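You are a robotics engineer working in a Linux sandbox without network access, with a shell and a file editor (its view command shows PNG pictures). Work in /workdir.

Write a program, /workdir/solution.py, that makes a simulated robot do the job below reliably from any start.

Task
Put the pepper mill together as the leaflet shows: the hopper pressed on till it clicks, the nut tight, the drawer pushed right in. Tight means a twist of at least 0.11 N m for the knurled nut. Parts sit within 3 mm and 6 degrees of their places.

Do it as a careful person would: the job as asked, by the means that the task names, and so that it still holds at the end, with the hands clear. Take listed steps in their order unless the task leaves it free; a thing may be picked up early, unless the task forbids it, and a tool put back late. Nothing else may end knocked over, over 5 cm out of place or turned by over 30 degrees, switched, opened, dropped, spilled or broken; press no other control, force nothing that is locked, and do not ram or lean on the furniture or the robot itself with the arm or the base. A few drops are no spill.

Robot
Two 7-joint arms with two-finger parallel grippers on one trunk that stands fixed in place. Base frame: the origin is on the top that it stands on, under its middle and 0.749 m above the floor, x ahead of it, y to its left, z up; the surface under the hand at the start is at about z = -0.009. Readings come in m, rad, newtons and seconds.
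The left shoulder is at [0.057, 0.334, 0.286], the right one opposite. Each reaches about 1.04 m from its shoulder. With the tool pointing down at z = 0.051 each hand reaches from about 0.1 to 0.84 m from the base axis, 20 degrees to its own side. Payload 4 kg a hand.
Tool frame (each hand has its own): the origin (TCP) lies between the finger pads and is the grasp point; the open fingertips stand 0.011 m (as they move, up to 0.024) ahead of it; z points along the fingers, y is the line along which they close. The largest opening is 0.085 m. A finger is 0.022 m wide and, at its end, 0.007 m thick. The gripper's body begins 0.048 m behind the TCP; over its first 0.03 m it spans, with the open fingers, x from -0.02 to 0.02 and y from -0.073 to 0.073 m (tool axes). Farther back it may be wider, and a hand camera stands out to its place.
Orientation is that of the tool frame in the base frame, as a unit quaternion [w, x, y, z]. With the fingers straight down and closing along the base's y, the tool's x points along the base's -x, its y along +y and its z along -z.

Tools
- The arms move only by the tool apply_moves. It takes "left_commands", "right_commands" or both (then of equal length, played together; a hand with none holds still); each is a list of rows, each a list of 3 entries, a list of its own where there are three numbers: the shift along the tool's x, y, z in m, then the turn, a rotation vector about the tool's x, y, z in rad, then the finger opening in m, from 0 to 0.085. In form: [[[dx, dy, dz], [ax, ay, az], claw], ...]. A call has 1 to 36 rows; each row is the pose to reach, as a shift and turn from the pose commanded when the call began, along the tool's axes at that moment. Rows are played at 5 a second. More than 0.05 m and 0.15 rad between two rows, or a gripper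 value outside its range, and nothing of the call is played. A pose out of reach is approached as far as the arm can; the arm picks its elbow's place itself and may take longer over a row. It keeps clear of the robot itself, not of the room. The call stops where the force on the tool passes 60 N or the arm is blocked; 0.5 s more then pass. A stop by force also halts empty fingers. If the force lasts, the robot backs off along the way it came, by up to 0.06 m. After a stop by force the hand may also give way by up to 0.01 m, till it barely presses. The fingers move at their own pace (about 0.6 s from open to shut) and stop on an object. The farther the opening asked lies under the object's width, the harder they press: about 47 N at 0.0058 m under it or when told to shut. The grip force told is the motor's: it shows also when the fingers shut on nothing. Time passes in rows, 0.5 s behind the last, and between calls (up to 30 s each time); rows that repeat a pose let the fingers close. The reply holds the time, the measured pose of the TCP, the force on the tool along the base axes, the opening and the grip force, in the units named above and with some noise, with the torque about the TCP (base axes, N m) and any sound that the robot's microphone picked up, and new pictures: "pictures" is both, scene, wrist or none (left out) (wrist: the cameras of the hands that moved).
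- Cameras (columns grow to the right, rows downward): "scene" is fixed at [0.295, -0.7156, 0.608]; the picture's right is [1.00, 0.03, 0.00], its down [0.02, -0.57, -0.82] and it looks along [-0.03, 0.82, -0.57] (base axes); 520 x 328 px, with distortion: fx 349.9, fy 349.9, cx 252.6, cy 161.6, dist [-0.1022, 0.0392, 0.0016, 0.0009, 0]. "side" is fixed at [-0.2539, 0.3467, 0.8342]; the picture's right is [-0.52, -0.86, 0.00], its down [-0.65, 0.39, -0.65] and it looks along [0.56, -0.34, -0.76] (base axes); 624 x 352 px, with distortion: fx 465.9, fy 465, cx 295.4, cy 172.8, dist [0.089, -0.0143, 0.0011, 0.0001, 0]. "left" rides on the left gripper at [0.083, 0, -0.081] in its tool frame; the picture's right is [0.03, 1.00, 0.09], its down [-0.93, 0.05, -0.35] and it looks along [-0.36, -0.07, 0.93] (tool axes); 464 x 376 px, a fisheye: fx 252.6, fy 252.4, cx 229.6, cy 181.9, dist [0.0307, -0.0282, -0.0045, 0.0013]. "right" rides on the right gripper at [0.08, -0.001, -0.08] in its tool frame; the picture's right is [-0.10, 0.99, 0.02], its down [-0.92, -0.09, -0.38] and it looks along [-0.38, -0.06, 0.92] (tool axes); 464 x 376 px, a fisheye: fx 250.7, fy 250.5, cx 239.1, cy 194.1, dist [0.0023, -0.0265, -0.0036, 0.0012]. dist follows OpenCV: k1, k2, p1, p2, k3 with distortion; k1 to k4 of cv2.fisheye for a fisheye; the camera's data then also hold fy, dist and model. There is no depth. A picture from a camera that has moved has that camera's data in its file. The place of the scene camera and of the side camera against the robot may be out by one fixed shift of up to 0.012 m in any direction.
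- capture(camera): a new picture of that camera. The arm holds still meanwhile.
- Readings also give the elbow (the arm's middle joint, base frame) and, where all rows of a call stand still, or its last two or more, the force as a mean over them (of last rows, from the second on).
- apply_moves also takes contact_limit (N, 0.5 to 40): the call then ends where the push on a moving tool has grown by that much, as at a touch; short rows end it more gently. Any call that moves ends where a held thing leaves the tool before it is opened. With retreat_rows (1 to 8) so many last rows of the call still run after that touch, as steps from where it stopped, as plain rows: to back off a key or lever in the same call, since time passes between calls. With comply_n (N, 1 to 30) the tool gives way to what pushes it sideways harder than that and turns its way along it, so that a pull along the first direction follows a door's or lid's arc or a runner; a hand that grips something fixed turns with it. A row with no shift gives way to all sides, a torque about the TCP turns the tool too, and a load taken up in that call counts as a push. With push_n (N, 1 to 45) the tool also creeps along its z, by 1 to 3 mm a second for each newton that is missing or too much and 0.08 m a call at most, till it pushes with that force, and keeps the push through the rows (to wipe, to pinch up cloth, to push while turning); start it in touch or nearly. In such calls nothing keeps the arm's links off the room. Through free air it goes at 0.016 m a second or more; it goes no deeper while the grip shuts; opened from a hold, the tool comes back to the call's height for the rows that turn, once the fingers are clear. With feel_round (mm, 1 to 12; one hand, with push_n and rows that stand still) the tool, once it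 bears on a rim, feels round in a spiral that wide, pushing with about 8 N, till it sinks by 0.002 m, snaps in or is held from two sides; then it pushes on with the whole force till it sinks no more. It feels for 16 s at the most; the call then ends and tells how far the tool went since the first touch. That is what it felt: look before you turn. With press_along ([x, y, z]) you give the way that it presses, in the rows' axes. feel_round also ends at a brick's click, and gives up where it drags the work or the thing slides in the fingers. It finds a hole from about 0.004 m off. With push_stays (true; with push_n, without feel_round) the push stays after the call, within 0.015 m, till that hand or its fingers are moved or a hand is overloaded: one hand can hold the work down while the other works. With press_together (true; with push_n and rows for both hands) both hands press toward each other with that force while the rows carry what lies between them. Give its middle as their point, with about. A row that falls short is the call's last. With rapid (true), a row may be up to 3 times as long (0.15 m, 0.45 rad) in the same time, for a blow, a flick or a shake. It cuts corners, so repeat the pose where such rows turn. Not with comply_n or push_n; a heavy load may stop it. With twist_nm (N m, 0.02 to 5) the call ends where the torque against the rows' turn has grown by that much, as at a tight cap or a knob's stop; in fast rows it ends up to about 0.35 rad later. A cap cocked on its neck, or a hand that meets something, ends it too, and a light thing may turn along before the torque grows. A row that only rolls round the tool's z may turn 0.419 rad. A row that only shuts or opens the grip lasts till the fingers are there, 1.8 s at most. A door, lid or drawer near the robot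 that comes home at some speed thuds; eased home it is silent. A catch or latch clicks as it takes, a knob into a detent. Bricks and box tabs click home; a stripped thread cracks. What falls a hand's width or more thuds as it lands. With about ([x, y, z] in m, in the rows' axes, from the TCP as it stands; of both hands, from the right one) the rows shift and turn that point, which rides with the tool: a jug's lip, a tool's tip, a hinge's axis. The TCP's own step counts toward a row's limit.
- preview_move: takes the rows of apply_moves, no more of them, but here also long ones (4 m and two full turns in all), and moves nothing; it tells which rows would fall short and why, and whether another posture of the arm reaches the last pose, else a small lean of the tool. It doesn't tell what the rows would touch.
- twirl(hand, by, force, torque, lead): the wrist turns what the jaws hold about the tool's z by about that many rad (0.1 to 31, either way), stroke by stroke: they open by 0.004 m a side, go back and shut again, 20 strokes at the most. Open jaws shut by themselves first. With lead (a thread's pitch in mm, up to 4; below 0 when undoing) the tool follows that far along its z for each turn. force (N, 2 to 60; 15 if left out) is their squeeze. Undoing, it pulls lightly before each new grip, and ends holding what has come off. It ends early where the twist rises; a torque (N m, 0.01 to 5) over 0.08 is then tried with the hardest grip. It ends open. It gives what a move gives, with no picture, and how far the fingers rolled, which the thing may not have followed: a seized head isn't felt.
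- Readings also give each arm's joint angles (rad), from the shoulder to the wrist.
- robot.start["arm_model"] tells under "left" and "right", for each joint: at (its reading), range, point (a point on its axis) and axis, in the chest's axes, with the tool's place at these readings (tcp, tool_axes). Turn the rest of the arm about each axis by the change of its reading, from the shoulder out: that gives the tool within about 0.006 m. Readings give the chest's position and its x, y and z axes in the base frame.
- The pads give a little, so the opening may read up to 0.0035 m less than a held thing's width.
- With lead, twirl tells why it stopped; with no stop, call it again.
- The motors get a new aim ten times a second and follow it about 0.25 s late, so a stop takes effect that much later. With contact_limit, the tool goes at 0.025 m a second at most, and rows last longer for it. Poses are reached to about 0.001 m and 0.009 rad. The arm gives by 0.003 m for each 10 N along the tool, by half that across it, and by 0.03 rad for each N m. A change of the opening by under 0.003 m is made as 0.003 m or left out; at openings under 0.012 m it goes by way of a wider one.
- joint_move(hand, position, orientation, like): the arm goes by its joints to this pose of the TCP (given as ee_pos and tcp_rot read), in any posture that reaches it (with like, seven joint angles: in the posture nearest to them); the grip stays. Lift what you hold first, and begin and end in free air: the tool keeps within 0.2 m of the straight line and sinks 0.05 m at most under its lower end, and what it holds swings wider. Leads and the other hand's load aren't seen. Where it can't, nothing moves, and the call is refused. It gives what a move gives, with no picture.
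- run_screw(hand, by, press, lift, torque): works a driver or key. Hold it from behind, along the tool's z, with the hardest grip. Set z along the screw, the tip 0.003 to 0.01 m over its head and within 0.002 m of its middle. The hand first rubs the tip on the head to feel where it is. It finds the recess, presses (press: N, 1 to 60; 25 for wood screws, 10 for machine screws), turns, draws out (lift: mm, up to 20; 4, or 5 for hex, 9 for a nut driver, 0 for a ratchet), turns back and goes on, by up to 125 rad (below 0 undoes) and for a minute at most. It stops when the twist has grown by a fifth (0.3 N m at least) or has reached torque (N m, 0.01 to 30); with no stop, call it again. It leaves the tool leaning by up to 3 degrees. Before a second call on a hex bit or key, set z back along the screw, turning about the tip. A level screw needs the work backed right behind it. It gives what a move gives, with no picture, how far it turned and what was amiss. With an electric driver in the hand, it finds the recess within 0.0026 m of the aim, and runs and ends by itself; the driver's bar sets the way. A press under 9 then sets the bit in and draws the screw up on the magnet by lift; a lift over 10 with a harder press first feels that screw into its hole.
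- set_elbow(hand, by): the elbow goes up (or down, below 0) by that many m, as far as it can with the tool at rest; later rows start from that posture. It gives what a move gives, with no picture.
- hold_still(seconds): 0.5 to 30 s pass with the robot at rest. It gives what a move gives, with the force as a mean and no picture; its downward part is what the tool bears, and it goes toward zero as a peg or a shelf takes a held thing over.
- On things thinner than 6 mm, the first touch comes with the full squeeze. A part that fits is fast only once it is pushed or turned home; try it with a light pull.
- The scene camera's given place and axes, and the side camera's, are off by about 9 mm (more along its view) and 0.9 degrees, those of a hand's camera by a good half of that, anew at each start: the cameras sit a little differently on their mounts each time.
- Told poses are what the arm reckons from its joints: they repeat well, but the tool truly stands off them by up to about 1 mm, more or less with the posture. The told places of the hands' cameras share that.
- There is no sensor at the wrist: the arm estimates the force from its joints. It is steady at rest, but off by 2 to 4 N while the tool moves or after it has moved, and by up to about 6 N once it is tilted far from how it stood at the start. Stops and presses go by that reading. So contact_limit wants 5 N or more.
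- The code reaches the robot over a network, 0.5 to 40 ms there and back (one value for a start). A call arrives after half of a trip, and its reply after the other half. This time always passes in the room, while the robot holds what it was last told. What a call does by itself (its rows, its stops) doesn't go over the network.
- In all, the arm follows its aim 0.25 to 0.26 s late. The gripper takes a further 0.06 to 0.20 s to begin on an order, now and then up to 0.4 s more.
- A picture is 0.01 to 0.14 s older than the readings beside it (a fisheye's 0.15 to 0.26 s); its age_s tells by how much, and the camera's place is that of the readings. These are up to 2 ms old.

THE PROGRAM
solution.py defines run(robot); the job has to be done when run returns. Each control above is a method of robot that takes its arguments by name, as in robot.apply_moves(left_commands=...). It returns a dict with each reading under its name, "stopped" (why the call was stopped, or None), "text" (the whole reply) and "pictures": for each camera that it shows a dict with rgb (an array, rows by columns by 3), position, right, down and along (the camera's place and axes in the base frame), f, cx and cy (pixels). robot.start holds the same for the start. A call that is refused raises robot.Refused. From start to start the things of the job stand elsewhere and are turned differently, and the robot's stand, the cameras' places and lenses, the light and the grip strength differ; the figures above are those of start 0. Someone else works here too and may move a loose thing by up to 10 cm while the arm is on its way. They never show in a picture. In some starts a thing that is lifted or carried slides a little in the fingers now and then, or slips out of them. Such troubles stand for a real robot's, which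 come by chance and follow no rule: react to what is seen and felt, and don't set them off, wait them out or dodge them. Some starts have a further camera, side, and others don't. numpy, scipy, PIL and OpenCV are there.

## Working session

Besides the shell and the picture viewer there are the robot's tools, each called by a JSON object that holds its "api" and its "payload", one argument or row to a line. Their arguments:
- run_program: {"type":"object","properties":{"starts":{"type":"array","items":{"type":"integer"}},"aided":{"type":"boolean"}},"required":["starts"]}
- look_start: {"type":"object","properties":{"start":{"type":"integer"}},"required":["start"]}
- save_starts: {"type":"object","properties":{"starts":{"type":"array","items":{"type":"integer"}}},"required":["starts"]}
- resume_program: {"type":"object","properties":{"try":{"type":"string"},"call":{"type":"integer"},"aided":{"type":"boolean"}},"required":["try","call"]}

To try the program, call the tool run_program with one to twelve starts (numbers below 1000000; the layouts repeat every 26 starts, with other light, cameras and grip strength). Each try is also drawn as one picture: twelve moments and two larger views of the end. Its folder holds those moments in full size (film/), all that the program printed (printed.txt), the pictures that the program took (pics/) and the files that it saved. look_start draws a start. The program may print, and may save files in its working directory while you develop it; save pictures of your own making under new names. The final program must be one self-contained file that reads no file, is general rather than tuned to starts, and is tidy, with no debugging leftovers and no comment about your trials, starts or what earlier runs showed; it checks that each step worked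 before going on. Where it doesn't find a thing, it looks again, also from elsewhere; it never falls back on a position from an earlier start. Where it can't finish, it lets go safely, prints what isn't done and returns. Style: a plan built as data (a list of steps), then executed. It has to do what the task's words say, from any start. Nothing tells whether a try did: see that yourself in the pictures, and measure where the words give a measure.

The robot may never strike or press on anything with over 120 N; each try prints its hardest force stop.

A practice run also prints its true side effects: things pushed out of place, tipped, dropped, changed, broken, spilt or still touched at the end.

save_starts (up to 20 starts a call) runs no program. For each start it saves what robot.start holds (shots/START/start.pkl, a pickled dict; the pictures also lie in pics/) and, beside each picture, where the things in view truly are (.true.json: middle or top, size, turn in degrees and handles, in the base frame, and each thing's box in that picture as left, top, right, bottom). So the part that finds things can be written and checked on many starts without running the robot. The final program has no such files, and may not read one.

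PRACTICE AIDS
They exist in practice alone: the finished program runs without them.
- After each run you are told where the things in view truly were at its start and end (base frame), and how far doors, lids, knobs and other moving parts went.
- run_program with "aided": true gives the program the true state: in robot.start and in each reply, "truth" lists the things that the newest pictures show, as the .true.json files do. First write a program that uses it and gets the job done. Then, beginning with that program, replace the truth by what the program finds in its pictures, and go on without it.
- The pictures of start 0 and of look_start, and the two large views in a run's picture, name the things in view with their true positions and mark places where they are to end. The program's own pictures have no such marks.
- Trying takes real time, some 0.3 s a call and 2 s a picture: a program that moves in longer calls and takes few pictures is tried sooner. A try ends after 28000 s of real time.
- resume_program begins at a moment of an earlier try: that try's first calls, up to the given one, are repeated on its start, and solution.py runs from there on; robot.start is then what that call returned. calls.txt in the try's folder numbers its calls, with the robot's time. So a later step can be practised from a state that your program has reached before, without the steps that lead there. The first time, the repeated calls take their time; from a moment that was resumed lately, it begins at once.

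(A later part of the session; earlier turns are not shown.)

```bash
cd /workdir && cat dev/src/70_steps.py
```

```text
# ---------------------------------------------------------------------------- the steps

DRAWER_OUT, DRAWER_LET_GO, DRAWER_HOME = 88, 34, 5.5  # its middle's distance from the mill's axis, mm
THREAD, SQUARE = 12.5, 7.5  # their lengths on the spindle, mm
NUT_TIGHT = 133.5  # the tight nut's foot over the mill's, mm
SEARCH = np.vstack([np.zeros(3), 0.0008 * level(around(6)), 0.0016 * level(around(8))])


class Assembler(Handler):
    """The steps of the job. Each checks its own result and raises a Setback if that is amiss."""

    def survey(self):
        scene, views = self.scene, []
        for arm in self.rig.arms:
            arm.nudge(max(0.01, SAFE_HEIGHT - arm.tool[2, 3]) * UP)
        for arm, (x, y, heading) in itertools.product(self.rig.arms, STATIONS):
            with contextlib.suppress(Setback):
                axes = hand_axes(heading * arm.side, 0.18, heading * arm.side)
                self.go(arm, pose((x, y * arm.side, SAFE_HEIGHT), axes))
                views.append(self.look(arm))
        scene.study(views)
        for frame in list(scene.places.values()):
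            if tones_at(views, place_of(frame))[1] < 1.3:
                views = views + self.tour(lambda arm: self.opposite_viewpoints(arm, place_of(frame), HIGH))
        if views is not scene.overview:
            scene.study(views)

    def find_parts(self):
        for form in ON_THE_TABLE:
            self.locate(form.part)
        self.scene.clutter = Clutter(self.scene.overview, self.scene.table, self.scene.solids())

    def feel_table(self):
        scene = self.scene
        spots, costs = self.free_spots(0.02)
        costs = [costs + self.upright_strain(arm, spots, 0.03) + 2 * length(spots - place_of(scene.places[CASE]))
                 for arm in self.rig.arms]
        side, index = np.unravel_index(np.argmin(costs), np.shape(costs))
        arm, spot = self.rig.arms[side], spots[index]
        tools = pose(spot + fingertips(0) * UP, hand_axes(around(12)))
        tool = tools[self.strain(arm, tools, 0).argmin()]
        self.go(arm, shifted(tool, 0.1 * UP))
        if tones_at([self.look(arm)], spot + disc(0, 0, 5, 15, 25))[0][:, BARE].mean() < 0.8:
            self.barred[arm] += list(tools)
            raise Setback("something lies where the table was to be felt")
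        arm.fingers(0)
        arm.line(shifted(tool, 0.035 * UP), 0.02)
        arm.creep(shifted(tool, -0.025 * UP), 0.003)
        if not self.rig.reply["stopped"] or arm.tool[2, 3] > tool[2, 3] + 0.02:
            raise Setback("the table was not felt where it was seen")
        note("table", scene.table, arm.tool[2, 3] - fingertips(0))  # DEBUG
        scene.set_table(arm.tool[2, 3] - fingertips(0))
        arm.nudge(0.1 * UP, 0.02)

    def sight_mill(self, views):
        """Measures the case in fresh views."""
        scene, before = self.scene, self.scene.places[CASE]
        if not views or not scene.track(CASE, views[-1:]):
            scene.lost[CASE] = before
            self.find(CASE)
        if not views or length(place_of(scene.places[CASE] - before)) > 0.012:
            raise Setback("the case was not where it had been seen")
        scene.places[CASE] = scene.pinpoint(CASE, scene.places[CASE], views, learn=len(views) > 1)[0]
        check(self, CASE)  # DEBUG
        return views

    def find_front(self):
        """Looks at the four faces of the case; tells whether it is clear which has the drawer's opening."""
        scene = self.scene
        top, faces = place_of(scene.in_mill(z=80)), yaw_of(scene.places[CASE]) + around(4)
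        views = self.sight_mill(self.tour(lambda arm: [
            min((self.viewpoint(arm, top + 0.07 * level(face + turn), face + turn) for turn in (0, 0.4, -0.4)),
                key=FIRST) for face in faces]))
        shades = [scene.lintel_shade(scene.in_mill(turn=turn), views) for turn in around(4)]
        note("shades", shades)  # DEBUG
        fronts = [turn for turn, shade in zip(around(4), shades) if (shade or 0) > 0.25]
        fronts = fronts or [turn for turn, shade in zip(around(4), shades) if shade is None]
        if len(fronts) == 1:
            scene.places[CASE] = scene.in_mill(turn=fronts[0])
            scene.mounted = {kind: spun(pose(), -fronts[0]) @ seat for kind, seat in scene.mounted.items()}
        check(self, CASE)  # DEBUG
        return len(fronts) == 1

    def post_poses(self, worker, spot, but=()):
        """Poses in which the other hand's shut fingers stand in the way of the crank, and their strain."""
        size, helper = self.scene.size, self.rig.other(worker)
        toward, lean, roll = (grid.ravel() for grid in np.meshgrid(around(24), (1.2, 1.35, 1.5), around(4)))
        tools = pose(spot + (141 * UP - 47 * level(toward)) * MM * size, hand_axes(toward + roll, lean, toward))
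        tools = tools @ pose(-fingertips(0) * UP)
        over = pose(spot + 0.16 * size * UP, hand_axes(bearing(spot - worker.shoulder)))
        sweep = worker.solids(over, 0.08) + [rod(place_of(over) + 0.068 * UP, place_of(over) + 0.2 * UP, 0.105)]
        strain = np.maximum(self.strain(helper, tools, 0, (*but, CASE), sweep),
                            self.strain(helper, shifted(tools, 0.06 * UP), 0, (*but, CASE)))
        return tools, strain + 0.3 * np.abs(np.sin(roll))

    def lane_strain(self, frames, but):
        """For poses of the case, the strain of sliding the drawer in."""
        size, grip = self.scene.size, DRAWER.grips[0]
        lane = frames[:, None] @ pose(np.outer((DRAWER_OUT, DRAWER_HOME + 20), (MM * size, 0, 0)) + 0.01 * UP)
        holds = np.array([grip.holds(size, -lean)[0] for lean in (0.3, 0.45, 0.6)])
        strain = np.min([self.strain(arm, lane[:, :, None] @ holds, 0.075, but).max(1).min(1)
                         for arm in self.rig.arms], 0)
        gap = clearance(self.scene.solids(*but) + [self.scene.clutter], self.scene.points_of(DRAWER, lane[:, 0]), 0)
        return strain + 8 * (1 - ramp(gap, 0, 0.02))

    def work_places(self):
        """Poses of the case at which the job can be done, with their costs and workers; its own is first."""
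        scene, here, arms = self.scene, self.scene.places[CASE], self.rig.arms
        gone = (CASE, RING, HOPPER, LID, CRANK, NUT)
        spots, costs = self.free_spots(0.066 * scene.size, [CASE])
        spots, costs = np.vstack([place_of(here), spots]), np.r_[-1.5, costs + 3 * length(spots - place_of(here))]
        costs += 2 * ramp(spots[:, 0], 0.25, 0.1)
        upright = np.array([sum(self.upright_strain(arm, spots, z, gone) for z in (0.06, 0.11, 0.21)) for arm in arms])
        spindle = scene.places[STAND] @ np.vstack([STAND.grips[0].holds(scene.size, lean) for lean in (0, 0.3, -0.3)])
        costs += 0.5 * np.min([self.strain(arm, spindle, 0.026, [STAND]).min() + strain
                               for arm, strain in zip(arms, upright)], 0).clip(None, 18) + 0.05 * upright.max(0)
        options = []
        for index in [0, *1 + np.argsort((costs + upright.min(0))[1:])[:60]]:
            both = [upright[side, index] + self.post_poses(arm, spots[index], gone)[1].min()
                    for side, arm in enumerate(arms)]
            frames = pose(spots[index], about(2, yaw_of(here) + around(16 if index else 1)))
            total = costs[index] + min(both) + self.lane_strain(frames, (*gone, DRAWER))
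            options += [(frame, cost, arms[np.argmin(both)]) for frame, cost in zip(frames, total)]
            BREAK[tuple(spots[index][:2])] = np.array([costs[index], upright[np.argmin(both), index], min(both) - upright[np.argmin(both), index], total.min() - costs[index] - min(both)])  # DEBUG
        return options[:1] + sorted(options[1:], key=SECOND)[:150]

    def stand_case(self):
        """Sees to it that the case stands where both hands can work on it."""
        self.locate(CASE)
        for moves in range(3):
            front_known = self.find_front()
            options = self.work_places()
            note("places", [(o[0][:2, 3], round(float(yaw_of(o[0])), 2), round(o[1], 2), o[2].name) for o in options[:2]])  # DEBUG
            _, cost, self.worker = options[0]
            frames, costs, _ = map(np.array, zip(*options[1:]))
            if front_known and cost < costs.min() + moves:
                return
            if self.fetch(CASE, lambda: (frames[:, None], costs - costs.min())):
                self.put_down(self.held.goal)
            elif front_known and cost < OUT / 2:
                return
        raise Setback("there is no place to work on the case")

    def pick_for_mill(self, kind, route):
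        """Picks a part up so that it can follow a route in the mill; if need be, by way of a handier place."""
        for _ in range(6):
            form = self.locate(kind)
            leans = LEANS if form in (STAND, DRAWER) else STEEP_LEANS if kind is SPINDLE else [0.0]
            if form is not kind and kind is not SPINDLE:
                self.turn_up(form)
            elif self.fetch_or_shift(form, lambda: (route(), 0.0), grips=form.grips[:1], leans=leans):
                return
        raise Setback(f"there is no way to take the {kind.name} to the mill")

    def way_down(self, kind):
        """For each of many turns, a part's poses over the mill and in its seat."""
        heights = (100 if kind is SPINDLE else 160, kind.seat + 12)
        return np.stack([self.scene.in_mill(z=z, turn=around(24)) for z in heights], 1)

    def look_past_load(self):
        view = self.look(self.held.arm)
        self.sight_load(view)
        return view.without(self.scene.points_of(self.held.kind, self.held.frame))

    def hover(self):
        """Brings the held part over the mill and measures the case from two sides; returns the part's turn."""
        hold, arm, turns, views = self.held, self.held.arm, around(24), []
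        tools = self.way_down(hold.kind) @ hold.tool
        strain = self.strain(arm, tools, arm.width + 0.012, [CASE]).max(1)
        sweep = ndimage.maximum_filter1d(strain, 9 if hold.kind is CRANK else 1, mode="wrap")
        last = (sweep + 0.5 * np.roll(strain, 12).clip(None, 3)).argmin()
        first = (strain + 1.5 * np.cos(turns - turns[last])).argmin()
        note("hover", round(sweep[last], 2), round(strain[first], 2), first, last)  # DEBUG
        if strain[last] > OUT / 2:
            raise Setback(f"the {arm.name} hand cannot reach the mill")
        for index in dict.fromkeys((first, last)):
            self.go(arm, self.way_down(hold.kind)[index, 0] @ hold.tool)
            views.append(self.look_past_load())
        self.sight_mill(views)
        return turns[last]

    def lower_into_seat(self, tries):
        """Lowers the held part at one (shift, turn) after another till it sinks to its seat."""
        scene, hold, arm, kind = self.scene, self.held, self.held.arm, self.held.kind

        def tool(height):
            return shifted(scene.in_mill(z=height, turn=turn) @ hold.tool, shift)

        def proud():
            return (arm.tool - tool(kind.seat))[2, 3] / MM

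        leeway, shoulders = kind.leeway, []
        for count, (shift, turn) in enumerate(tries):
            arm.line(tool(kind.entry + 14), 0.012)
            for gap in (9, 6, 4, 3, kind.seat - 6 - kind.entry):
                if arm.creep(tool(kind.entry + gap), 0.005 if gap > 0 else 0.002):
                    break
            note("lower", kind.name, shift * 1000, round(turn, 2), round(proud(), 1), (arm.tool - tool(0))[:2, 3] * 1000, arm.reading("contact_force"))  # DEBUG
            if kind is not CRANK and proud() > leeway and (proud() < leeway + 8 or count % 4 == 1):
                self.sight_load(self.look(arm))
            if proud() < leeway:
                return turn
            if kind is CRANK:
                shoulders.append(proud() - THREAD * (proud() > SQUARE + THREAD / 2))
                leeway = np.percentile(shoulders, 75) - SQUARE + kind.leeway
            arm.nudge((tool(kind.entry + 12) - arm.tool)[2, 3] * UP, 0.008)
        raise Setback(f"the {kind.name} did not go into its seat")

    def mount(self, kind):
        """Puts a part on the mill's axis."""
        scene = self.scene
        if not self.held:
            if STAND in scene.places and self.work_places()[0][1] > 12:
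                self.stand_case()
            self.pick_for_mill(kind, lambda: self.way_down(kind)[::2])
            self.held.tries = 9 if kind is SPINDLE else 1
        arm, turn = self.held.arm, self.hover()
        self.rig.heard = ""
        if kind is CRANK:
            turn = self.lower_into_seat((np.zeros(3), turn + 0.1 * step) for step in range(-9, 10))
        else:
            self.lower_into_seat((shift, turn) for shift in SEARCH)
        self.let_go()
        scene.mounted[kind] = spun(pose(kind.seat * MM * scene.size * UP), turn)
        arm.nudge((scene.in_mill(z=205) - arm.tool)[2, 3] * UP, 0.015)

    def over_mill(self, height, opening):
        """The worker's upright poses with the fingertips at a height over the mill's foot, and their strain."""
        tools = pose(place_of(self.scene.in_mill(z=height)) + fingertips(opening) * UP, hand_axes(around(12)))
        return tools, self.strain(self.worker, tools, opening, [CASE])

    def sight_from_above(self):
        tools, strain = self.over_mill(204, WIDE_OPEN)
        first = (strain[:6] + strain[6:]).argmin()
        viewpoints = [(strain[index], tools[index]) for index in (first, first + 6)]
        return self.sight_mill(self.tour(lambda arm: viewpoints, [self.worker]))

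    def touch_from_above(self, height, opening):
        """Sets the worker's fingertips on the mill; returns how far above this height they touch, in mm."""
        arm = self.worker
        tools, strain = self.over_mill(height, opening)
        tool = tools[(strain + 0.1 * np.abs(arm.solve(tools)[0][:, 6] - arm.posture[6])).argmin()]
        self.go(arm, shifted(tool, 0.045 * UP))
        arm.fingers(opening)
        arm.home_in(shifted(tool, 0.01 * UP))
        arm.creep(shifted(tool, -0.008 * UP), 0.001, 6)
        note("touch", height, (arm.tool - tool)[2, 3] / MM, self.rig.reply["stopped"], arm.reading("contact_force"))  # DEBUG
        return (arm.tool - tool)[2, 3] / MM

    def press_hopper(self):
        """Presses on the hopper's rim with both fingertips, ever harder, till it clicks."""
        def clicked():
            return "snap" in self.rig.heard or "click" in self.rig.heard

        if clicked():
            return
        self.sight_from_above()
        self.touch_from_above(LID.seat, 0.0538 * self.scene.size - 0.007)
        for force in (15, 25, 35, 45):
            if not clicked():
                self.worker.rest(12, push_n=force)
                note("press", force, self.rig.heard, self.worker.tool[2, 3] * 1000, self.worker.width * 1000)  # DEBUG
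        self.worker.nudge(0.07 * UP, 0.015)
        if not clicked():
            raise Setback("the hopper did not click")

    def sight_crank(self):
        """Measures the case and the way that the crank points."""
        scene, views, found = self.scene, self.sight_from_above(), []
        knob = CRANK.patches[0][0] * scene.size
        for turn, droop in itertools.product(around(24), (0.05, 0.2)):
            guess = scene.in_mill(z=CRANK.seat + 1, turn=turn) @ pose(axes=about(1, droop))
            if min(tones_at([view], carry(guess, knob))[0][:, BARE].mean() for view in views) < 0.5:
                frame, support = scene.fit(CRANK.shape, guess, views, 0.008, free=(3, 4, 5))
                found.append((frame, support * tones_at(views, carry(frame, knob))[0][:, WARM].mean()))
        frame, merit = max(found, key=SECOND, default=(None, 0))
        note("crank", sorted(round(s, 2) for _, s in found)[::-1][:6], found and np.degrees([yaw_of(frame), tilt_of(frame)]))  # DEBUG
        if merit < 0.12:
            raise Setback("the crank is not seen on the mill")
        scene.mounted[CRANK] = np.linalg.inv(scene.places[CASE]) @ frame
        return frame

    def round_nut(self, tool):
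        """Sets the worker's open fingers round the nut."""
        self.go(self.worker, shifted(tool, 0.035 * UP), alone=False)
        self.worker.fingers(0.034)
        self.worker.home_in(tool)
        if not self.worker.is_at(tool, 0.003, 0.04):
            raise Setback("the fingers did not get down to the nut")

    def screw_down(self):
        """Turns the nut till the torque has been reached twice over."""
        scene, arm = self.scene, self.worker
        height, tight = NUT.seat + 2.5, 0
        for _ in range(8):
            middle = place_of(scene.in_mill(z=height)) + fingertips(0.0215) * UP
            self.round_nut(pose(middle, hand_axes(bearing(middle - arm.shoulder))))
            start = arm.tool
            stop = str(self.rig.call("twirl", hand=arm.name, by=12, force=20, torque=0.22, lead=1.0)["stopped"])
            note("twirl", stop, self.rig.reply.get("fingers rolled"), (arm.tool - start)[:3, 3] * 1000, arm.tool[:2, 2], self.rig.heard)  # DEBUG
            height = max(height + (arm.tool - start)[2, 3] / MM, NUT_TIGHT + 2)
            tight = tight + 1 if "torque" in stop else 0
            arm.fingers(0.034)
            arm.nudge(0.05 * UP, 0.015)
            if tight == 2 or "nothing" in stop:
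                return tight == 2
            scene.track(CASE, [self.look(arm)])
        return False

    def tighten_nut(self):
        """Screws the nut down while the other hand keeps the crank from turning along."""
        scene, arm, helper = self.scene, self.worker, self.rig.other(self.worker)
        if NUT not in scene.mounted:
            self.mount(NUT)
        crank = self.sight_crank()
        posts, strain = self.post_poses(arm, place_of(scene.places[CASE]))
        ahead = (yaw_of(crank) - bearing(-posts[:, :3, 2])) % (2 * np.pi)
        strain += 0.05 * ahead + 20 * (np.abs(wrap(ahead)) < 0.6)
        note("post", strain.min(), posts[strain.argmin()][:3, 2:].T.round(2).tolist(), helper.solve(posts[strain.argmin()]))  # DEBUG
        if strain.min() > OUT / 2:
            raise Setback("no hand can hold the crank")
        if abs(wrap(ahead[strain.argmin()])) < 0.6:
            self.turn_spindle(1.5 - wrap(ahead[strain.argmin()]))
        post = posts[strain.argmin()]
        helper.fingers(0)
        self.go(helper, shifted(post, 0.05 * UP))
        self.barred[helper].append(post)
        try:
            helper.home_in(post)
            tight = self.screw_down()
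        finally:
            self.park(arm)
            helper.nudge(0.006 * level(bearing(post[:3, 2]) + np.pi / 2) - 0.01 * post[:3, 2], 0.006)
            helper.nudge(0.05 * UP, 0.015)
        proud = self.touch_from_above(NUT_TIGHT + 18, 0)
        arm.nudge(0.05 * UP, 0.015)
        if proud < -4 and not tight:
            scene.lost[NUT] = scene.places[CASE] @ scene.mounted.pop(NUT)
        if proud > 3 or not tight:
            raise Setback("the nut did not come down tight")

    def turn_spindle(self, turn):
        """Turns the crank by way of the nut, and leaves it in the middle of its play on the square."""
        arm, play = self.worker, np.copysign(0.087, turn)
        turns = np.r_[np.linspace(0, turn + play, int(abs(turn + play) / 0.13) + 2), [turn + play] * 3, turn]
        runs = spun(self.over_mill(NUT_TIGHT + 4, 0.0215)[0][:, None], -turns)
        wraps_round = np.ptp(arm.solve(runs)[0][..., 6], axis=1) > 4
        run = runs[(self.strain(arm, runs, 0.034, [CASE]).max(1) + OUT * wraps_round).argmin()]
        self.park(self.rig.other(arm))
        self.round_nut(run[0])
        arm.fingers(0.0215 * self.scene.size - 0.007)
        arm.follow(run[1:])
        arm.fingers(0.034)
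        arm.nudge(0.05 * UP, 0.015)
        self.scene.mounted[CRANK] = spun(pose(), turn) @ self.scene.mounted[CRANK]

    def point_crank(self):
        """Turns the crank till it points as on the leaflet."""
        if NUT not in self.scene.mounted:
            raise Setback("there is no nut to turn the crank by")
        for count in range(5):
            turn = wrap(-yaw_of(self.sight_crank()) + yaw_of(self.scene.places[CASE]) + np.pi / 2)
            if count and abs(turn) < 0.04:
                return
            self.turn_spindle(turn)
        raise Setback("the crank does not point as on the leaflet")

    def sight_front(self):
        """Measures the case from the front."""
        target, front = place_of(self.scene.in_mill(100, 70)), yaw_of(self.scene.places[CASE])
        return self.sight_mill(self.tour(lambda arm: sorted(
            (self.viewpoint(arm, target, front + turn) for turn in (0, 0.5, -0.5, 1.0, -1.0)), key=FIRST)[:2]))

    def sight_drawer(self):
        """Notes where the drawer is in the case, if it is; returns how far it stands out, in mm."""
        scene, views, found = self.scene, self.sight_front(), []
        for x in np.arange(DRAWER_HOME, 72, 5):
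            guess = scene.in_mill(46, DRAWER.seat) @ pose(axes=about(1, 0.1 * (x > 46))) @ pose(((x - 46) * MM, 0, 0))
            found.append(scene.fit(DRAWER_FRONT, guess, views, 0.004, blockers=scene.solids_of(CASE)[2:3]))
        frame, support = max(found, key=SECOND)
        seat = np.linalg.inv(scene.places[CASE]) @ frame
        note("drawer", [round(s, 2) for _, s in found], place_of(seat) * 1000 / scene.size, scene.lintel_shade(scene.places[CASE], views))  # DEBUG
        shut = seat[0, 3] < 0.015 and (scene.lintel_shade(scene.places[CASE], views) or 0) < 0.2
        if shut or support > 0.27 and abs(seat[1, 3]) < 0.006:
            scene.forget(DRAWER)
            scene.mounted[DRAWER] = seat
        elif DRAWER in scene.mounted:
            scene.lost[DRAWER] = scene.places[CASE] @ scene.mounted.pop(DRAWER)
            raise Setback("the drawer is not seen in the case")
        return seat[0, 3] / MM - DRAWER_HOME * scene.size

    def check_case(self):
        """Makes sure, looking past the held part, that the case stands where it did."""
        scene = self.scene
        frame, support = scene.fit(MILL.shape, scene.places[CASE], [self.look_past_load()], 0.003,
                                   blockers=scene.solids_of(CASE)[3:])
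        note("still there", support, place_of(frame - scene.places[CASE]) * 1000)  # DEBUG
        if support < 0.15 or length(place_of(frame - scene.places[CASE])) > 0.005:
            raise Setback("the case has moved")

    def insert_drawer(self):
        """Slides the drawer as far into the case as the fingers can follow."""
        scene = self.scene
        if DRAWER in scene.lost:
            self.sight_drawer()
        if DRAWER in scene.mounted:
            return
        self.locate(DRAWER)
        views = self.sight_front()
        note("front", scene.lintel_shade(scene.places[CASE], views))  # DEBUG
        if (scene.lintel_shade(scene.places[CASE], views) or 1) < 0.15:
            self.find_front()
        self.pick_for_mill(DRAWER, lambda: np.array([[scene.in_mill(x, DRAWER.seat + z) for x, z in (
            (DRAWER_OUT, 110), (DRAWER_OUT, 0), (DRAWER_LET_GO, 0))]]))
        hold, arm, front = self.held, self.held.arm, scene.places[CASE][:3, 0]

        def tool(x, z):
            return scene.in_mill(x, DRAWER.seat + z) @ hold.tool

        self.go(arm, tool(DRAWER_OUT, 110))
        self.check_case()
        self.go(arm, tool(DRAWER_OUT, 12))
        self.look_past_load()
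        try:
            arm.home_in(tool(78, 7))
            arm.creep(tool(78, -3), 0.001, 6)
            floor = max((arm.tool - tool(78, 0))[2, 3] / MM, 0)
            note("floor", (arm.tool - tool(78, 0))[2, 3] / MM, self.rig.reply["stopped"] is not None)  # DEBUG
            for lift in (1, 3, -1, 5):
                arm.home_in(tool(78, floor + lift))
                if not arm.creep(tool(DRAWER_LET_GO, floor + lift), 0.003):
                    break
                note("stuck", lift, (np.linalg.inv(scene.places[CASE]) @ hold.frame)[:3, 3] * 1000)  # DEBUG
                arm.line(tool(78, floor + lift), 0.005)
            else:
                raise Setback("the drawer does not slide in")
        except Setback:
            if len(arm.load):
                arm.line(tool(DRAWER_OUT, 2), 0.005)
            raise
        self.let_go()
        scene.mounted[DRAWER] = np.linalg.inv(scene.places[CASE]) @ hold.frame
        arm.nudge(0.03 * front - 0.04 * arm.tool[:3, 2], 0.012)

    def push_drawer(self):
        """Pushes the drawer home by its knob, with shut fingers."""
        scene = self.scene
        self.insert_drawer()
        out = self.sight_drawer()
        lean, roll = (grid.ravel() for grid in np.meshgrid((0.3, 0.45, 0.6, 0.8), around(4)))
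        pushes = pose(axes=hand_axes(roll, lean, np.pi)) @ pose(-fingertips(0) * UP)
        tools = np.array([scene.in_mill(x, 25) @ pushes for x in (68, 115)])
        strain = np.array([self.strain(arm, tools, 0, [CASE], scene.solids_of(CASE)[2:3]).max(0)
                           + length(place_of(arm.tool - scene.places[CASE])) for arm in self.rig.arms])
        strain += 2 * np.abs(lean - 0.6) + 0.3 * np.abs(np.cos(roll))
        side, index = np.unravel_index(strain.argmin(), strain.shape)
        arm, push = self.rig.arms[side], pushes[index]
        arm.fingers(0)
        self.go(arm, scene.in_mill(82 + out, 25 - 7 * (out > 40)) @ push)
        touched = arm.creep(scene.in_mill(58, 25) @ push, 0.003, 15)
        note("pushed", touched, arm.reading("contact_force"), self.rig.heard)  # DEBUG
        arm.nudge(0.025 * scene.places[CASE][:3, 0], 0.01)
        if self.sight_drawer() > 1.5:
            raise Setback("the drawer is not right in")

    def withdraw(self):
        if self.held:
            self.held.tries = 0
        self.free_hands()
        for arm in sorted(self.rig.arms, key=lambda arm: -arm.tool[2, 3]):
            self.park(arm)


# ---------------------------------------------------------------------------- the plan

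@dataclass
class Step:
    """What is to be the case afterward, the action that brings it about, and its arguments."""
    aim: str
    action: callable
    arguments: tuple = ()
    tries: int = 8
    vital: bool = True  # whether the later steps depend on it


PLAN = [
    Step("the table surveyed", Assembler.survey, tries=3),
    Step("the parts found", Assembler.find_parts, tries=4),
    Step("the table's height felt", Assembler.feel_table),
    Step("the case in reach of both hands", Assembler.stand_case),
    Step("the spindle in the case", Assembler.mount, (SPINDLE,)),
    Step("the burr ring in the case", Assembler.mount, (RING,)),
    Step("the hopper on the case", Assembler.mount, (HOPPER,)),
    Step("the hopper clicked home", Assembler.press_hopper, tries=3, vital=False),
    Step("the lid on the hopper", Assembler.mount, (LID,)),
    Step("the crank on the spindle's square", Assembler.mount, (CRANK,)),
    Step("the nut on the thread", Assembler.mount, (NUT,)),
    Step("the nut tight", Assembler.tighten_nut, tries=5, vital=False),
    Step("the crank pointing as on the leaflet", Assembler.point_crank, tries=3, vital=False),
    Step("the drawer in its opening", Assembler.insert_drawer),
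    Step("the drawer right in", Assembler.push_drawer),
]
FINISH = Step("the hands clear", Assembler.withdraw)


def carry_out(assembler, step):
    """Tries a step till it has worked; tells whether it has."""
    for attempt in range(step.tries):
        try:
            note("==", step.aim, assembler.rig.readings["time"], CALLS[0])  # DEBUG
            if attempt:
                assembler.free_hands()
            step.action(assembler, *step.arguments)
            return True
        except Setback as setback:
            print(f"{step.aim}: {setback}")
            note("!!", setback)  # DEBUG
    return False


def run(robot):
    assembler, left = Assembler(robot), [*PLAN, FINISH]
    for step in PLAN:
        if carry_out(assembler, step):
            left.remove(step)
        elif step.vital:
            break
    if carry_out(assembler, FINISH):
        left.remove(FINISH)
    print("Not done: " + "; ".join(step.aim for step in left) if left else "The pepper mill is put together.")
```

```bash
cd /workdir && cat dev/src/60_hands.py
```

```text
# ---------------------------------------------------------------------------- looking and handling

SAFE_HEIGHT = 0.37
STATIONS = [(0.37, 0.33, 0.0), (0.37, 0.33, -2.0), (0.62, 0.28, 0.0), (0.56, 0.2, 2.4),
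            (0.5, 0.05, -1.5), (0.3, 0.08, 0.0), (0.18, 0.05, -1.5)]  # x, y, heading; mirrored on the right
LEANS = (0.0, 0.15, -0.15, 0.3, -0.3, 0.45, -0.45, 0.6, -0.6, 0.8, -0.8)
STEEP_LEANS = (0.8, -0.8, 0.65, -0.65, 0.95, -0.95)
CLOSE, HIGH = (0.06, 0.1, 0.15), (0.37, 0.42, 0.49)  # how far back a hand stands to look
OUT = 100.0  # the strain of a pose that cannot be taken
NO_VIEW = 8.0  # the cost of a viewpoint that is not worth taking


@dataclass
class Hold:
    """Which arm takes a part and how, and to which pose it can bring it that way."""
    form: Kind
    arm: Arm
    grip: Grip
    tool: np.ndarray  # in the part's frame
    goal: np.ndarray
    source: np.ndarray = None  # the part's pose when it was taken
    bias: np.ndarray = None  # how far off that pose the hand's camera saw it, in the tool's axes
    tries: int = 0  # how many setbacks may pass before the part is put down again

    @property
    def kind(self):
        return self.form.part

    @property
    def frame(self):
        return self.arm.tool @ np.linalg.inv(self.tool)


class Handler:
    """Finds, picks up and puts down the parts, by poses that are in reach and have room."""

    def __init__(self, robot):
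        self.rig = Rig(robot)
        self.scene = Scene(self.rig.fixed_solids())
        self.worker = None  # the arm that works over the mill
        self.held = None
        self.misses = []  # where parts were expected and not met with
        self.barred = {arm: [] for arm in self.rig.arms}  # poses that an arm failed to take

    def strain(self, arm, tools, opening, but=(), extra=()):
        """How awkward tool poses are: 0 with room and reach to spare, OUT or more if impossible."""
        scene = self.scene
        postures, margin = arm.solve(tools)
        strain = np.where(margin > 0.02, 1 - ramp(margin, 0, 0.3), OUT)
        strain += 1.5 - 1.5 * ramp(postures[..., 5], 0.1, 0.4) + ramp(np.abs(postures[..., 4]), 1.1, 1.5)
        strain += 3 * ramp(np.abs(postures[..., 0]), 1.9, 2.6)
        for pose_failed in self.barred[arm]:
            change = np.linalg.inv(pose_failed) @ tools
            strain += 4 * (length(place_of(change)) < 0.06) * (np.trace(change, axis1=-2, axis2=-1) > 3.95)
        inside = margin > 0.02
        if inside.any():
            centres, radii = arm.balls(tools[inside], opening)
            room = clearance(scene.solids(*but) + list(extra), centres, radii)
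            room = np.minimum(room, (centres[..., 2] - radii - scene.table)[:, radii > 0.01].min(1))
            own = clearance(scene.fixed + list(extra), centres, radii)
            cost = OUT * (room < 0.001) + 3 * (1 - ramp(room, 0, 0.012)) + 3 * (1 - ramp(own, 0, 0.035))
            if scene.clutter:
                cost += (0.012 - clearance([scene.clutter], centres, radii)).clip(0) * 200
            strain[inside] += cost
        return strain

    def in_the_way(self, arm):
        return self.scene.solids() + self.rig.other(arm).solids() + [self.scene.clutter] * bool(self.scene.clutter)

    def park(self, arm):
        arm.park(self.in_the_way(arm))

    def go(self, arm, tool, alone=True):
        if alone:
            self.park(self.rig.other(arm))
        try:
            arm.travel(tool, self.in_the_way(arm))
        except Setback:
            self.barred[arm].append(tool)
            raise

    def look(self, arm):
        picture = self.rig.call("capture", camera=arm.name)["pictures"][arm.name]
        fingers = hand_balls(arm.width)
        fingers = fingers[fingers[:, 2] > -0.09]
        columns = [(*each.shoulder[:2], z, 0.048) for each in self.rig.arms for z in np.arange(0.04, 0.3, 0.04)]
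        hidden = np.vstack([np.c_[carry(arm.tool, fingers[:, :3]), fingers[:, 3] + 0.001], columns])
        first = 6 * self.rig.arms.index(arm)
        view = View(picture, self.scene.gauge[first:first + 6], hidden)
        keep(self, arm, picture, hidden)  # DEBUG
        return view

    def viewpoint(self, arm, target, heading, backs=CLOSE):
        """The best pose from which the hand points at a target with its camera on a given side."""
        back, lean, toward = (grid.ravel() for grid in np.meshgrid(backs, (0, 0.25, 0.5, 0.75), around(8)))
        tools = pose(target, hand_axes(heading, lean, toward)) @ pose(-back[:, None] * UP)
        cost = self.strain(arm, tools, WIDE_OPEN) + 3 * lean + 10 * (back - backs[0])
        cost += OUT * (tools[:, 2, 3] < target[2] + backs[0] - 0.02)
        sight = np.linspace(target + 0.01 * UP, carry(tools, [CAMERA])[:, 0], 20, axis=1)
        cost += OUT * (clearance(self.scene.fixed + self.scene.boards, sight, 0.004) < 0)
        cost += 2 * (clearance(self.scene.solids(), sight[:, 2:], 0.004) < 0)
        return min(cost.min(), NO_VIEW), tools[cost.argmin()]

    def opposite_viewpoints(self, arm, target, backs=CLOSE):
        options = [self.viewpoint(arm, target, heading, backs) for heading in around(12)]
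        return min(zip(options[:6], options[6:]), key=lambda pair: sum(map(FIRST, pair)))

    def tour(self, viewpoints_for, arms=None):
        """Views from the viewpoints of the arm that takes them best, in the order that spares its wrist."""
        options = {arm: viewpoints_for(arm) for arm in arms or self.rig.arms}
        arm = min(options, key=lambda arm: sum(map(FIRST, options[arm])) + 4 * bool(len(arm.load)))
        tools = [tool for cost, tool in options[arm] if cost < NO_VIEW]
        tools.sort(key=lambda tool: arm.solve(tool)[0][6], reverse=bool(arm.posture[6] > 0))
        views = []
        for tool in tools:
            self.open_wide(arm)
            try:
                self.go(arm, tool)
                views.append(self.look(arm))
            except Setback:
                if self.held or self.rig.reply["stopped"]:
                    raise
        return views

    def open_wide(self, arm):
        if arm.claw < WIDE_OPEN and not len(arm.load):
            self.rise(arm, WIDE_OPEN)
            arm.fingers(WIDE_OPEN)

    def rise(self, arm, opening):
        """Lifts the hand till it has room for this opening."""
        lifts = np.arange(0, 0.2, 0.02)
        roomy = arm.room(shifted(arm.tool, lifts[:, None] * UP), self.scene.solids(), opening) > 0.012
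        if roomy.argmax():
            arm.nudge(lifts[roomy.argmax()] * UP, 0.02)

    def top_of(self, form, frame=None):
        points = self.scene.points_of(form, frame)
        return np.r_[middle_of(points)[:2], points[:, 2].max()]

    def examine(self, form, frame):
        """Looks from all round at what may be a part, and notes how it lies; tells whether it is there."""
        scene, kind, target = self.scene, form.part, self.top_of(form, frame)
        views = self.tour(lambda arm: [self.viewpoint(arm, target, heading) for heading in around(4)])
        least = 0.065 if kind in FAINT else SURE
        if not views or not scene.search(kind.forms, scene.chart(kind, views, target, 0.07), least, 2):
            return False
        if kind is NUT:
            scene.settle_nut(views)
        return True

    def find(self, kind):
        """Searches the table from above: where the part was last seen, among the others, and then farther out."""
        scene, views, doubtful = self.scene, [], []
        middle = np.mean([pose((0.3, 0, 0)), *scene.places.values()], 0)
        last = scene.lost.get(kind, scene.hints.get(kind, middle))
        spots = scene.clutter.spots(scene.table, 0.04, 0.16)
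        spots = spots[scene.vacant(kind, spots + 0.004 * UP)]
        spots = spots[np.argsort(np.minimum(length(spots - place_of(last)), 0.1 + length(spots - place_of(middle))))]
        while len(spots) and len(views) < 28:
            target, spots = spots[0], spots[length(spots - spots[0]) > 0.07]
            fresh = self.tour(lambda arm: self.opposite_viewpoints(arm, target, HIGH))
            if not fresh:
                continue
            chart = scene.chart(kind, fresh, target, 0.33)
            if kind is CASE and scene.search([CASE], chart):
                return
            for merit, form, frame in scene.matches(kind.forms, chart):
                doubts = sum(length(place_of(frame - each)) < 0.015 for each in self.misses)
                if kind in scene.lost and length(place_of(frame - last)[:2]) > 0.03:
                    doubts += scene.clutter.distance(place_of(frame)[None])[0] < 0
                doubtful.append((merit / (1 + doubts), form, frame))
            if self.sift(doubtful, SURE):
                return
            views += chart.views
            spots = spots[tones_at(views, spots)[1] < 0.5]
        if not self.sift(doubtful, 0.05):
            raise Setback(f"the {kind.name} was not found")

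    def sift(self, matches, least):
        """Examines the best few matches and strikes them off; tells whether one was the part."""
        for _ in range(4):
            merit, form, frame = max(matches, key=FIRST, default=(0, None, None))
            if merit < least:
                break
            if self.examine(form, frame):
                return True
            matches[:] = [each for each in matches if length(place_of(each[2] - frame)) > 0.03]
        return False

    def missed(self, form, reason):
        """Notes that a part is not where it was thought to be, and returns the setback."""
        self.scene.lost[form.part] = self.scene.pose_of(form)
        self.misses.append(self.scene.places[form])
        return Setback(f"the {form.name} {reason}")

    def locate(self, kind):
        """The form in which a part lies on the table; it is looked for if that is not known."""
        if kind in self.scene.lost or not self.scene.form_of(kind):
            self.find(kind)
        return self.scene.form_of(kind)

    def inspect(self, form, arms=None):
        """Measures a part from close by, and sees whether the things round it have been moved."""
        scene, before = self.scene, self.scene.places[form]
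        views = self.tour(lambda arm: self.opposite_viewpoints(arm, self.top_of(form)), arms)
        if not views or not scene.track(form, views):
            raise self.missed(form, "is not where it was seen")
        if length(place_of(scene.places[form] - before)) > 0.025:
            raise Setback(f"the {form.name} has been moved")
        if form is NUT and scene.settle_nut(views) is not NUT:
            self.examine(NUT, before)
            raise Setback("the nut does not seem to stand upright")
        for other, frame in list(scene.places.items()):
            if (other is not form and tones_at(views, scene.points_of(other))[1].min() > 0.15
                    and scene.likeness(other, frame, views, strict=False) < 0.15):
                scene.search([other], scene.chart(other, views, place_of(frame), 0.17))
        return views

    def ways(self, form, arms=None, grips=None, leans=LEANS):
        """The ways to hold a part: the arm, the grip, the tool's poses in the part's frame, and a cost."""
        for lean, arm, grip in itertools.product(leans, arms or self.rig.arms, grips or form.grips):
            cost = 4 * abs(abs(lean) - leans[0]) + (abs(lean) != leans[0])
            cost += 0.5 * (arm is not self.worker) + 1.5 * form.grips.index(grip)
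            yield arm, grip, np.linalg.inv(self.scene.within(form)) @ grip.holds(self.scene.size, lean), cost

    def choose_hold(self, form, goals, costs, **limits):
        """The easiest way to take a part to one of the goals, each a run of its poses; or None."""
        scene, best, least = self.scene, None, 14.0
        raised = shifted(scene.pose_of(form), np.outer((0, 0.05), UP))[:, None]
        for arm, grip, holds, cost in self.ways(form, **limits):
            width = grip.width * MM * scene.size
            taking = cost + self.strain(arm, raised @ holds, width + grip.spare * MM, [form]).max(0)
            for index in np.argsort(taking)[:3 if len(holds) > 8 else 8]:
                if taking[index] < least:
                    total = self.strain(arm, goals @ holds[index], width + 0.008, [form]).max(1) + costs
                    if taking[index] + total.min() < least:
                        least = taking[index] + total.min()
                        best = Hold(form, arm, grip, holds[index], goals[total.argmin(), -1])
        note("hold", form.name, best and (best.arm.name, round(np.pi - tilt_of(raised[0, 0] @ best.tool), 2), best.grip.width, round(float(tilt_of(best.goal)), 1)), round(least, 2))  # DEBUG
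        return best

    def above(self, hold):
        """The pose from which the hand goes down to a part."""
        tool = self.scene.pose_of(hold.form) @ hold.tool
        return shifted(tool, max(0.045, self.top_of(hold.form)[2] + 0.04 - tool[2, 3]) * UP)

    def take(self, hold, views):
        """Picks a part up, after a last look from just above it."""
        scene, form, arm = self.scene, hold.form, hold.arm
        crosswise = [replace(hold, tool=spun(pose(), turn) @ hold.tool) for turn in (1.57, -1.57, 1.0, -1.0)]
        strain = self.strain(arm, scene.pose_of(form) @ [each.tool for each in crosswise], 0.038, [form])
        first = crosswise[(strain + (0, 0, 1, 1)).argmin()] if form is NUT and strain.min() < 6 else hold
        self.go(arm, self.above(first))
        view, before = self.look(arm), scene.places[form]
        if (tones_at(scene.past_mill(form, [view]), scene.points_of(form))[1] > 0.02).mean() > 0.6:
            if not scene.track(form, [view]):
                raise self.missed(form, "is not under the hand")
            if length(place_of(scene.places[form] - before)) > 0.005:
                raise Setback(f"the {form.name} has been moved")
            learn = form in ON_THE_TABLE and form is not NUT
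            scene.places[form] = scene.pinpoint(form, before, views + [view], learn)[0]
        check(self, form)  # DEBUG
        if first is not hold:
            self.pinch(first)
            arm.fingers(arm.width + 0.012)
            arm.nudge(0.03 * UP, 0.015)
        self.pick_up(hold)

    def pinch(self, hold):
        """Shuts the fingers on a part, which centres it between them."""
        scene, form, arm = self.scene, hold.form, hold.arm
        width, aim = hold.grip.width * MM * scene.size, scene.pose_of(form) @ hold.tool
        if not arm.is_at(self.above(hold), 0.01, 0.2):
            self.go(arm, self.above(hold))
        arm.fingers(width + hold.grip.spare * MM)
        try:
            tool = self.reach_down(hold, aim)
        except Setback:
            self.barred[arm].append(aim)
            raise
        arm.fingers(width - 0.008)
        note("grip", form.name, round(arm.width * 1000, 1), round(width * 1000, 1), step_between(tool, arm.tool)[0] * 1000)  # DEBUG
        if abs(arm.width - width + 0.0008) > 0.003:
            raise self.missed(form, "is not between the fingers as it should be")
        closing = arm.tool[:3, 1]
        shift = place_of(tool - aim) + closing * (place_of(arm.tool - tool) @ closing)
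        scene.places[form] = shifted(scene.places[form], shift)

    def reach_down(self, hold, tool):
        """Lowers the open hand round a part; for a flat part, it feels for the table."""
        arm, width = hold.arm, hold.grip.width * MM * self.scene.size
        if hold.grip.z > 2 or self.scene.places[hold.form][2, 3] > self.scene.table + 0.05:
            arm.home_in(tool)
        else:
            arm.home_in(shifted(tool, 0.002 * UP))
            if arm.creep(shifted(tool, -0.01 * UP), 0.001, 6):
                rise = hold.grip.z * MM - (fingertips(width) - fingertips(arm.width)) * tool[2, 2]
                note("table felt", (arm.tool[2, 3] + rise - tool[2, 3]) * 1000)  # DEBUG
                if arm.tool[2, 3] + rise > tool[2, 3] + 0.0035:
                    raise Setback(f"the fingers came down on the {hold.kind.name}")
                tool = shifted(tool, (arm.tool[2, 3] + rise - tool[2, 3]) * UP)
            arm.nudge(0.009 * UP, 0.01)
            for gap in (0.003, 0.001, 0.0):
                arm.line(shifted(tool, gap * UP))
        if not arm.is_at(tool, 0.0025, 0.04):
            raise Setback(f"the {arm.name} hand did not get down to the {hold.kind.name}")
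        return tool

    def pick_up(self, hold):
        scene, arm = self.scene, hold.arm
        self.pinch(hold)
        hold.source = scene.pose_of(hold.form)
        seen = scene.fit(hold.kind.shape, hold.source, [self.look(arm)], 0.003, free=(0, 1))[0]
        hold.bias = (place_of(seen - hold.source) @ arm.tool[:3, :3]).clip(-0.0015, 0.0015)
        note("bias", hold.bias * 1000)  # DEBUG
        hold.tool, self.held = np.linalg.inv(hold.source) @ arm.tool, hold
        points = scene.points_of(hold.kind, np.linalg.inv(hold.tool))
        points = points[::len(points) // 60 + 1]
        arm.load = np.c_[points, np.full(len(points), 0.001)]
        if hold.form is STAND:
            scene.places[BLOCK] = scene.places[STAND]
        scene.forget(hold.kind)
        if arm.nudge(0.03 * UP, 0.01):
            raise Setback(f"the {hold.kind.name} did not come up")

    def sight_load(self, view):
        """Sees whether the held part has slid down or sagged in the fingers, and allows for it."""
        scene, hold = self.scene, self.held
        tool = hold.arm.tool @ pose(hold.bias)
        pads = pose(carry(tool, [0.008 * UP])[0], about(2, bearing(tool[:3, 1]) - np.pi / 2))
        within = np.linalg.inv(pads) @ tool @ np.linalg.inv(hold.tool)
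        shape = hold.kind.shape.moved(pose(place_of(within) / scene.size, within[:3, :3]))
        free, sags = ((1, 2, 4), (0, 0.1, -0.1)) if hold.kind.sides else ((1, 2), (0,))
        found = [scene.fit(shape, pads @ pose(-drop * UP, about(1, sag)), [view], 0.003, free, pads[:3, :3])
                 for drop in (0, 0.004, 0.008) for sag in sags]
        frame, support = max(found, key=SECOND)
        frame = frame if support > 1.15 * found[0][1] else found[0][0]
        (_, _, rise), (_, sag, _) = step_between(pads, frame)
        note("load", hold.kind.name, round(rise * 1000, 1), round(np.degrees(sag), 1), round(support, 2), round(found[0][1], 2))  # DEBUG
        if support > 0.22:
            change = pose(rise * (rise < -0.003) * UP, about(1, sag * (abs(sag) > 0.05)))
            hold.tool = np.linalg.inv(pads @ change @ within) @ tool

    def let_go(self, spare=0.012):
        arm, self.held = self.held.arm, None
        arm.load = arm.load[:0]
        arm.fingers(arm.width + spare)

    def put_down(self, frame):
        """Lowers the held part to a pose till it touches, and lets go of it."""
        scene, hold, arm = self.scene, self.held, self.held.arm
        tool = frame @ hold.tool
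        self.go(arm, shifted(tool, 0.03 * UP))
        if not arm.creep(shifted(tool, 0.005 * UP), 0.005):
            arm.creep(shifted(tool, -0.008 * UP), 0.001, 6)
        if hold.kind is CASE or tilt_of(frame) < 0.05 and tilt_of(hold.source) < 0.05:
            scene.places[hold.kind] = frame
        else:
            scene.lost[hold.kind] = frame
        self.let_go(hold.grip.spare * MM)
        arm.nudge(0.06 * UP, 0.015)

    def free_spots(self, radius, but=()):
        """Places on the table for a part, and for each how cramped it would stand there."""
        scene = self.scene
        spots = scene.clutter.spots(scene.table, 0.025, 0.0)
        gap = clearance(scene.solids(*but) + [scene.clutter], spots[:, None] + 0.01 * UP, radius)
        return spots[gap > 0.006], 2 - 2 * ramp(gap[gap > 0.006], 0, 0.045)

    def upright_strain(self, arm, spots, height, but=()):
        """For each spot, the mean strain of an upright hand that turns round above it."""
        tools = pose(spots[:, None] + height * UP, hand_axes(around(12)))
        return np.sort(self.strain(arm, tools, 0.05, but).clip(None, 6), 1)[:, :9].mean(1)

    def handy_places(self, kind, axes=np.eye(3)):
        """Poses on the table of a part that is tilted so, and what it costs the worker to take it there."""
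        scene, arm = self.scene, self.worker
        points = scene.points_of(kind, pose(axes=axes))
        foot = np.r_[middle_of(points)[:2], points[:, 2].min()]
        spots, costs = self.free_spots(length((points - foot)[:, :2]).max(), [kind])
        mine, other = (self.upright_strain(each, spots, 0.03, [kind]) for each in (arm, self.rig.other(arm)))
        costs += 2 * mine
        if CASE in scene.places:
            costs += 4 * np.abs(length(spots - place_of(scene.places[CASE])) - 0.2)
        best, turns = np.union1d(np.argsort(costs)[:25], np.argsort(costs + 2 * other)[:20]), around(12)
        goals = pose(spots[best, None], about(2, turns)) @ pose(-foot, axes)
        return goals.reshape(-1, 1, 4, 4), np.repeat(costs[best] - costs.min(), len(turns))

    def stopovers(self, form, goals, goal_costs, **limits):
        """Places on the table from which a part could be taken on to one of the goals, and their costs."""
        places, costs = self.handy_places(form.part, form.within[:3, :3])
        onward = np.full(len(places), OUT)
        for arm, grip, holds, cost in self.ways(form, **limits):
            opening = (grip.width * self.scene.size + grip.spare) * MM
            for hold in holds[::len(holds) // 8 or 1]:
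                rest = cost + (self.strain(arm, goals @ hold, opening - 0.008, [form]).max(1) + goal_costs).min()
                if rest < 14:
                    onward = np.minimum(onward, rest + self.strain(arm, places[:, 0] @ hold, opening, [form]))
        return places, costs + onward - min(onward.min(), 14)

    def fetch(self, form, goals, **limits):
        """Looks at a part and picks it up so that it can reach a goal; tells whether there is a way.

        `goals` is called anew after the look and gives the runs of poses and their costs.
        """
        hold = self.choose_hold(form, *goals(), **limits)
        if hold:
            views = self.inspect(form, [hold.arm])
            hold = self.choose_hold(form, *goals(), arms=[hold.arm], **limits)
            if hold:
                self.take(hold, views)
        return bool(hold)

    def fetch_or_shift(self, form, goals, **limits):
        """Like fetch; but where there is no way, the part is moved to a place from which there is one."""
        if self.fetch(form, goals, **limits):
            return True
        if form is STAND or not self.fetch(form, lambda: self.stopovers(form, *goals(), **limits)):
            self.inspect(form)
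            raise Setback(f"there is no way to take the {form.name}")
        self.put_down(self.held.goal)
        return False

    def turn_up(self, form):
        """Turns a part that has fallen over toward upright, as far as one grip can."""
        kind, lying = form.part, form.within[:3, :3]
        righted = about(1, -1.8 if kind is LID else -1.6) @ lying if tilt_of(lying) > 2 else np.eye(3)
        if self.fetch_or_shift(form, lambda: self.handy_places(kind, righted), leans=STEEP_LEANS):
            self.put_down(self.held.goal)

    def free_hands(self):
        """After a setback: lifts the hands off the work and, unless it is worth keeping, puts their load down."""
        scene, hold = self.scene, self.held
        if hold and (not len(hold.arm.load) or hold.tries < -1):
            scene.lost[hold.kind] = hold.frame
            self.let_go()
        for arm in sorted(self.rig.arms, key=lambda arm: -arm.tool[2, 3]):
            if not len(arm.load) and arm.width > arm.claw + 0.002:
                arm.fingers(arm.width + 0.012)
            self.rise(arm, arm.width)
        if self.held:
            hold.tries -= 1
            if hold.tries < 0 and hold.form is STAND:
                self.put_down(hold.source)
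            elif hold.tries < 0:
                goals, costs = self.handy_places(hold.kind, hold.form.within[:3, :3])
                costs += self.strain(hold.arm, goals[:, 0] @ hold.tool, hold.arm.width + 0.016)
                self.put_down(goals[costs.argmin(), 0] if costs.min() < OUT else hold.source)
```

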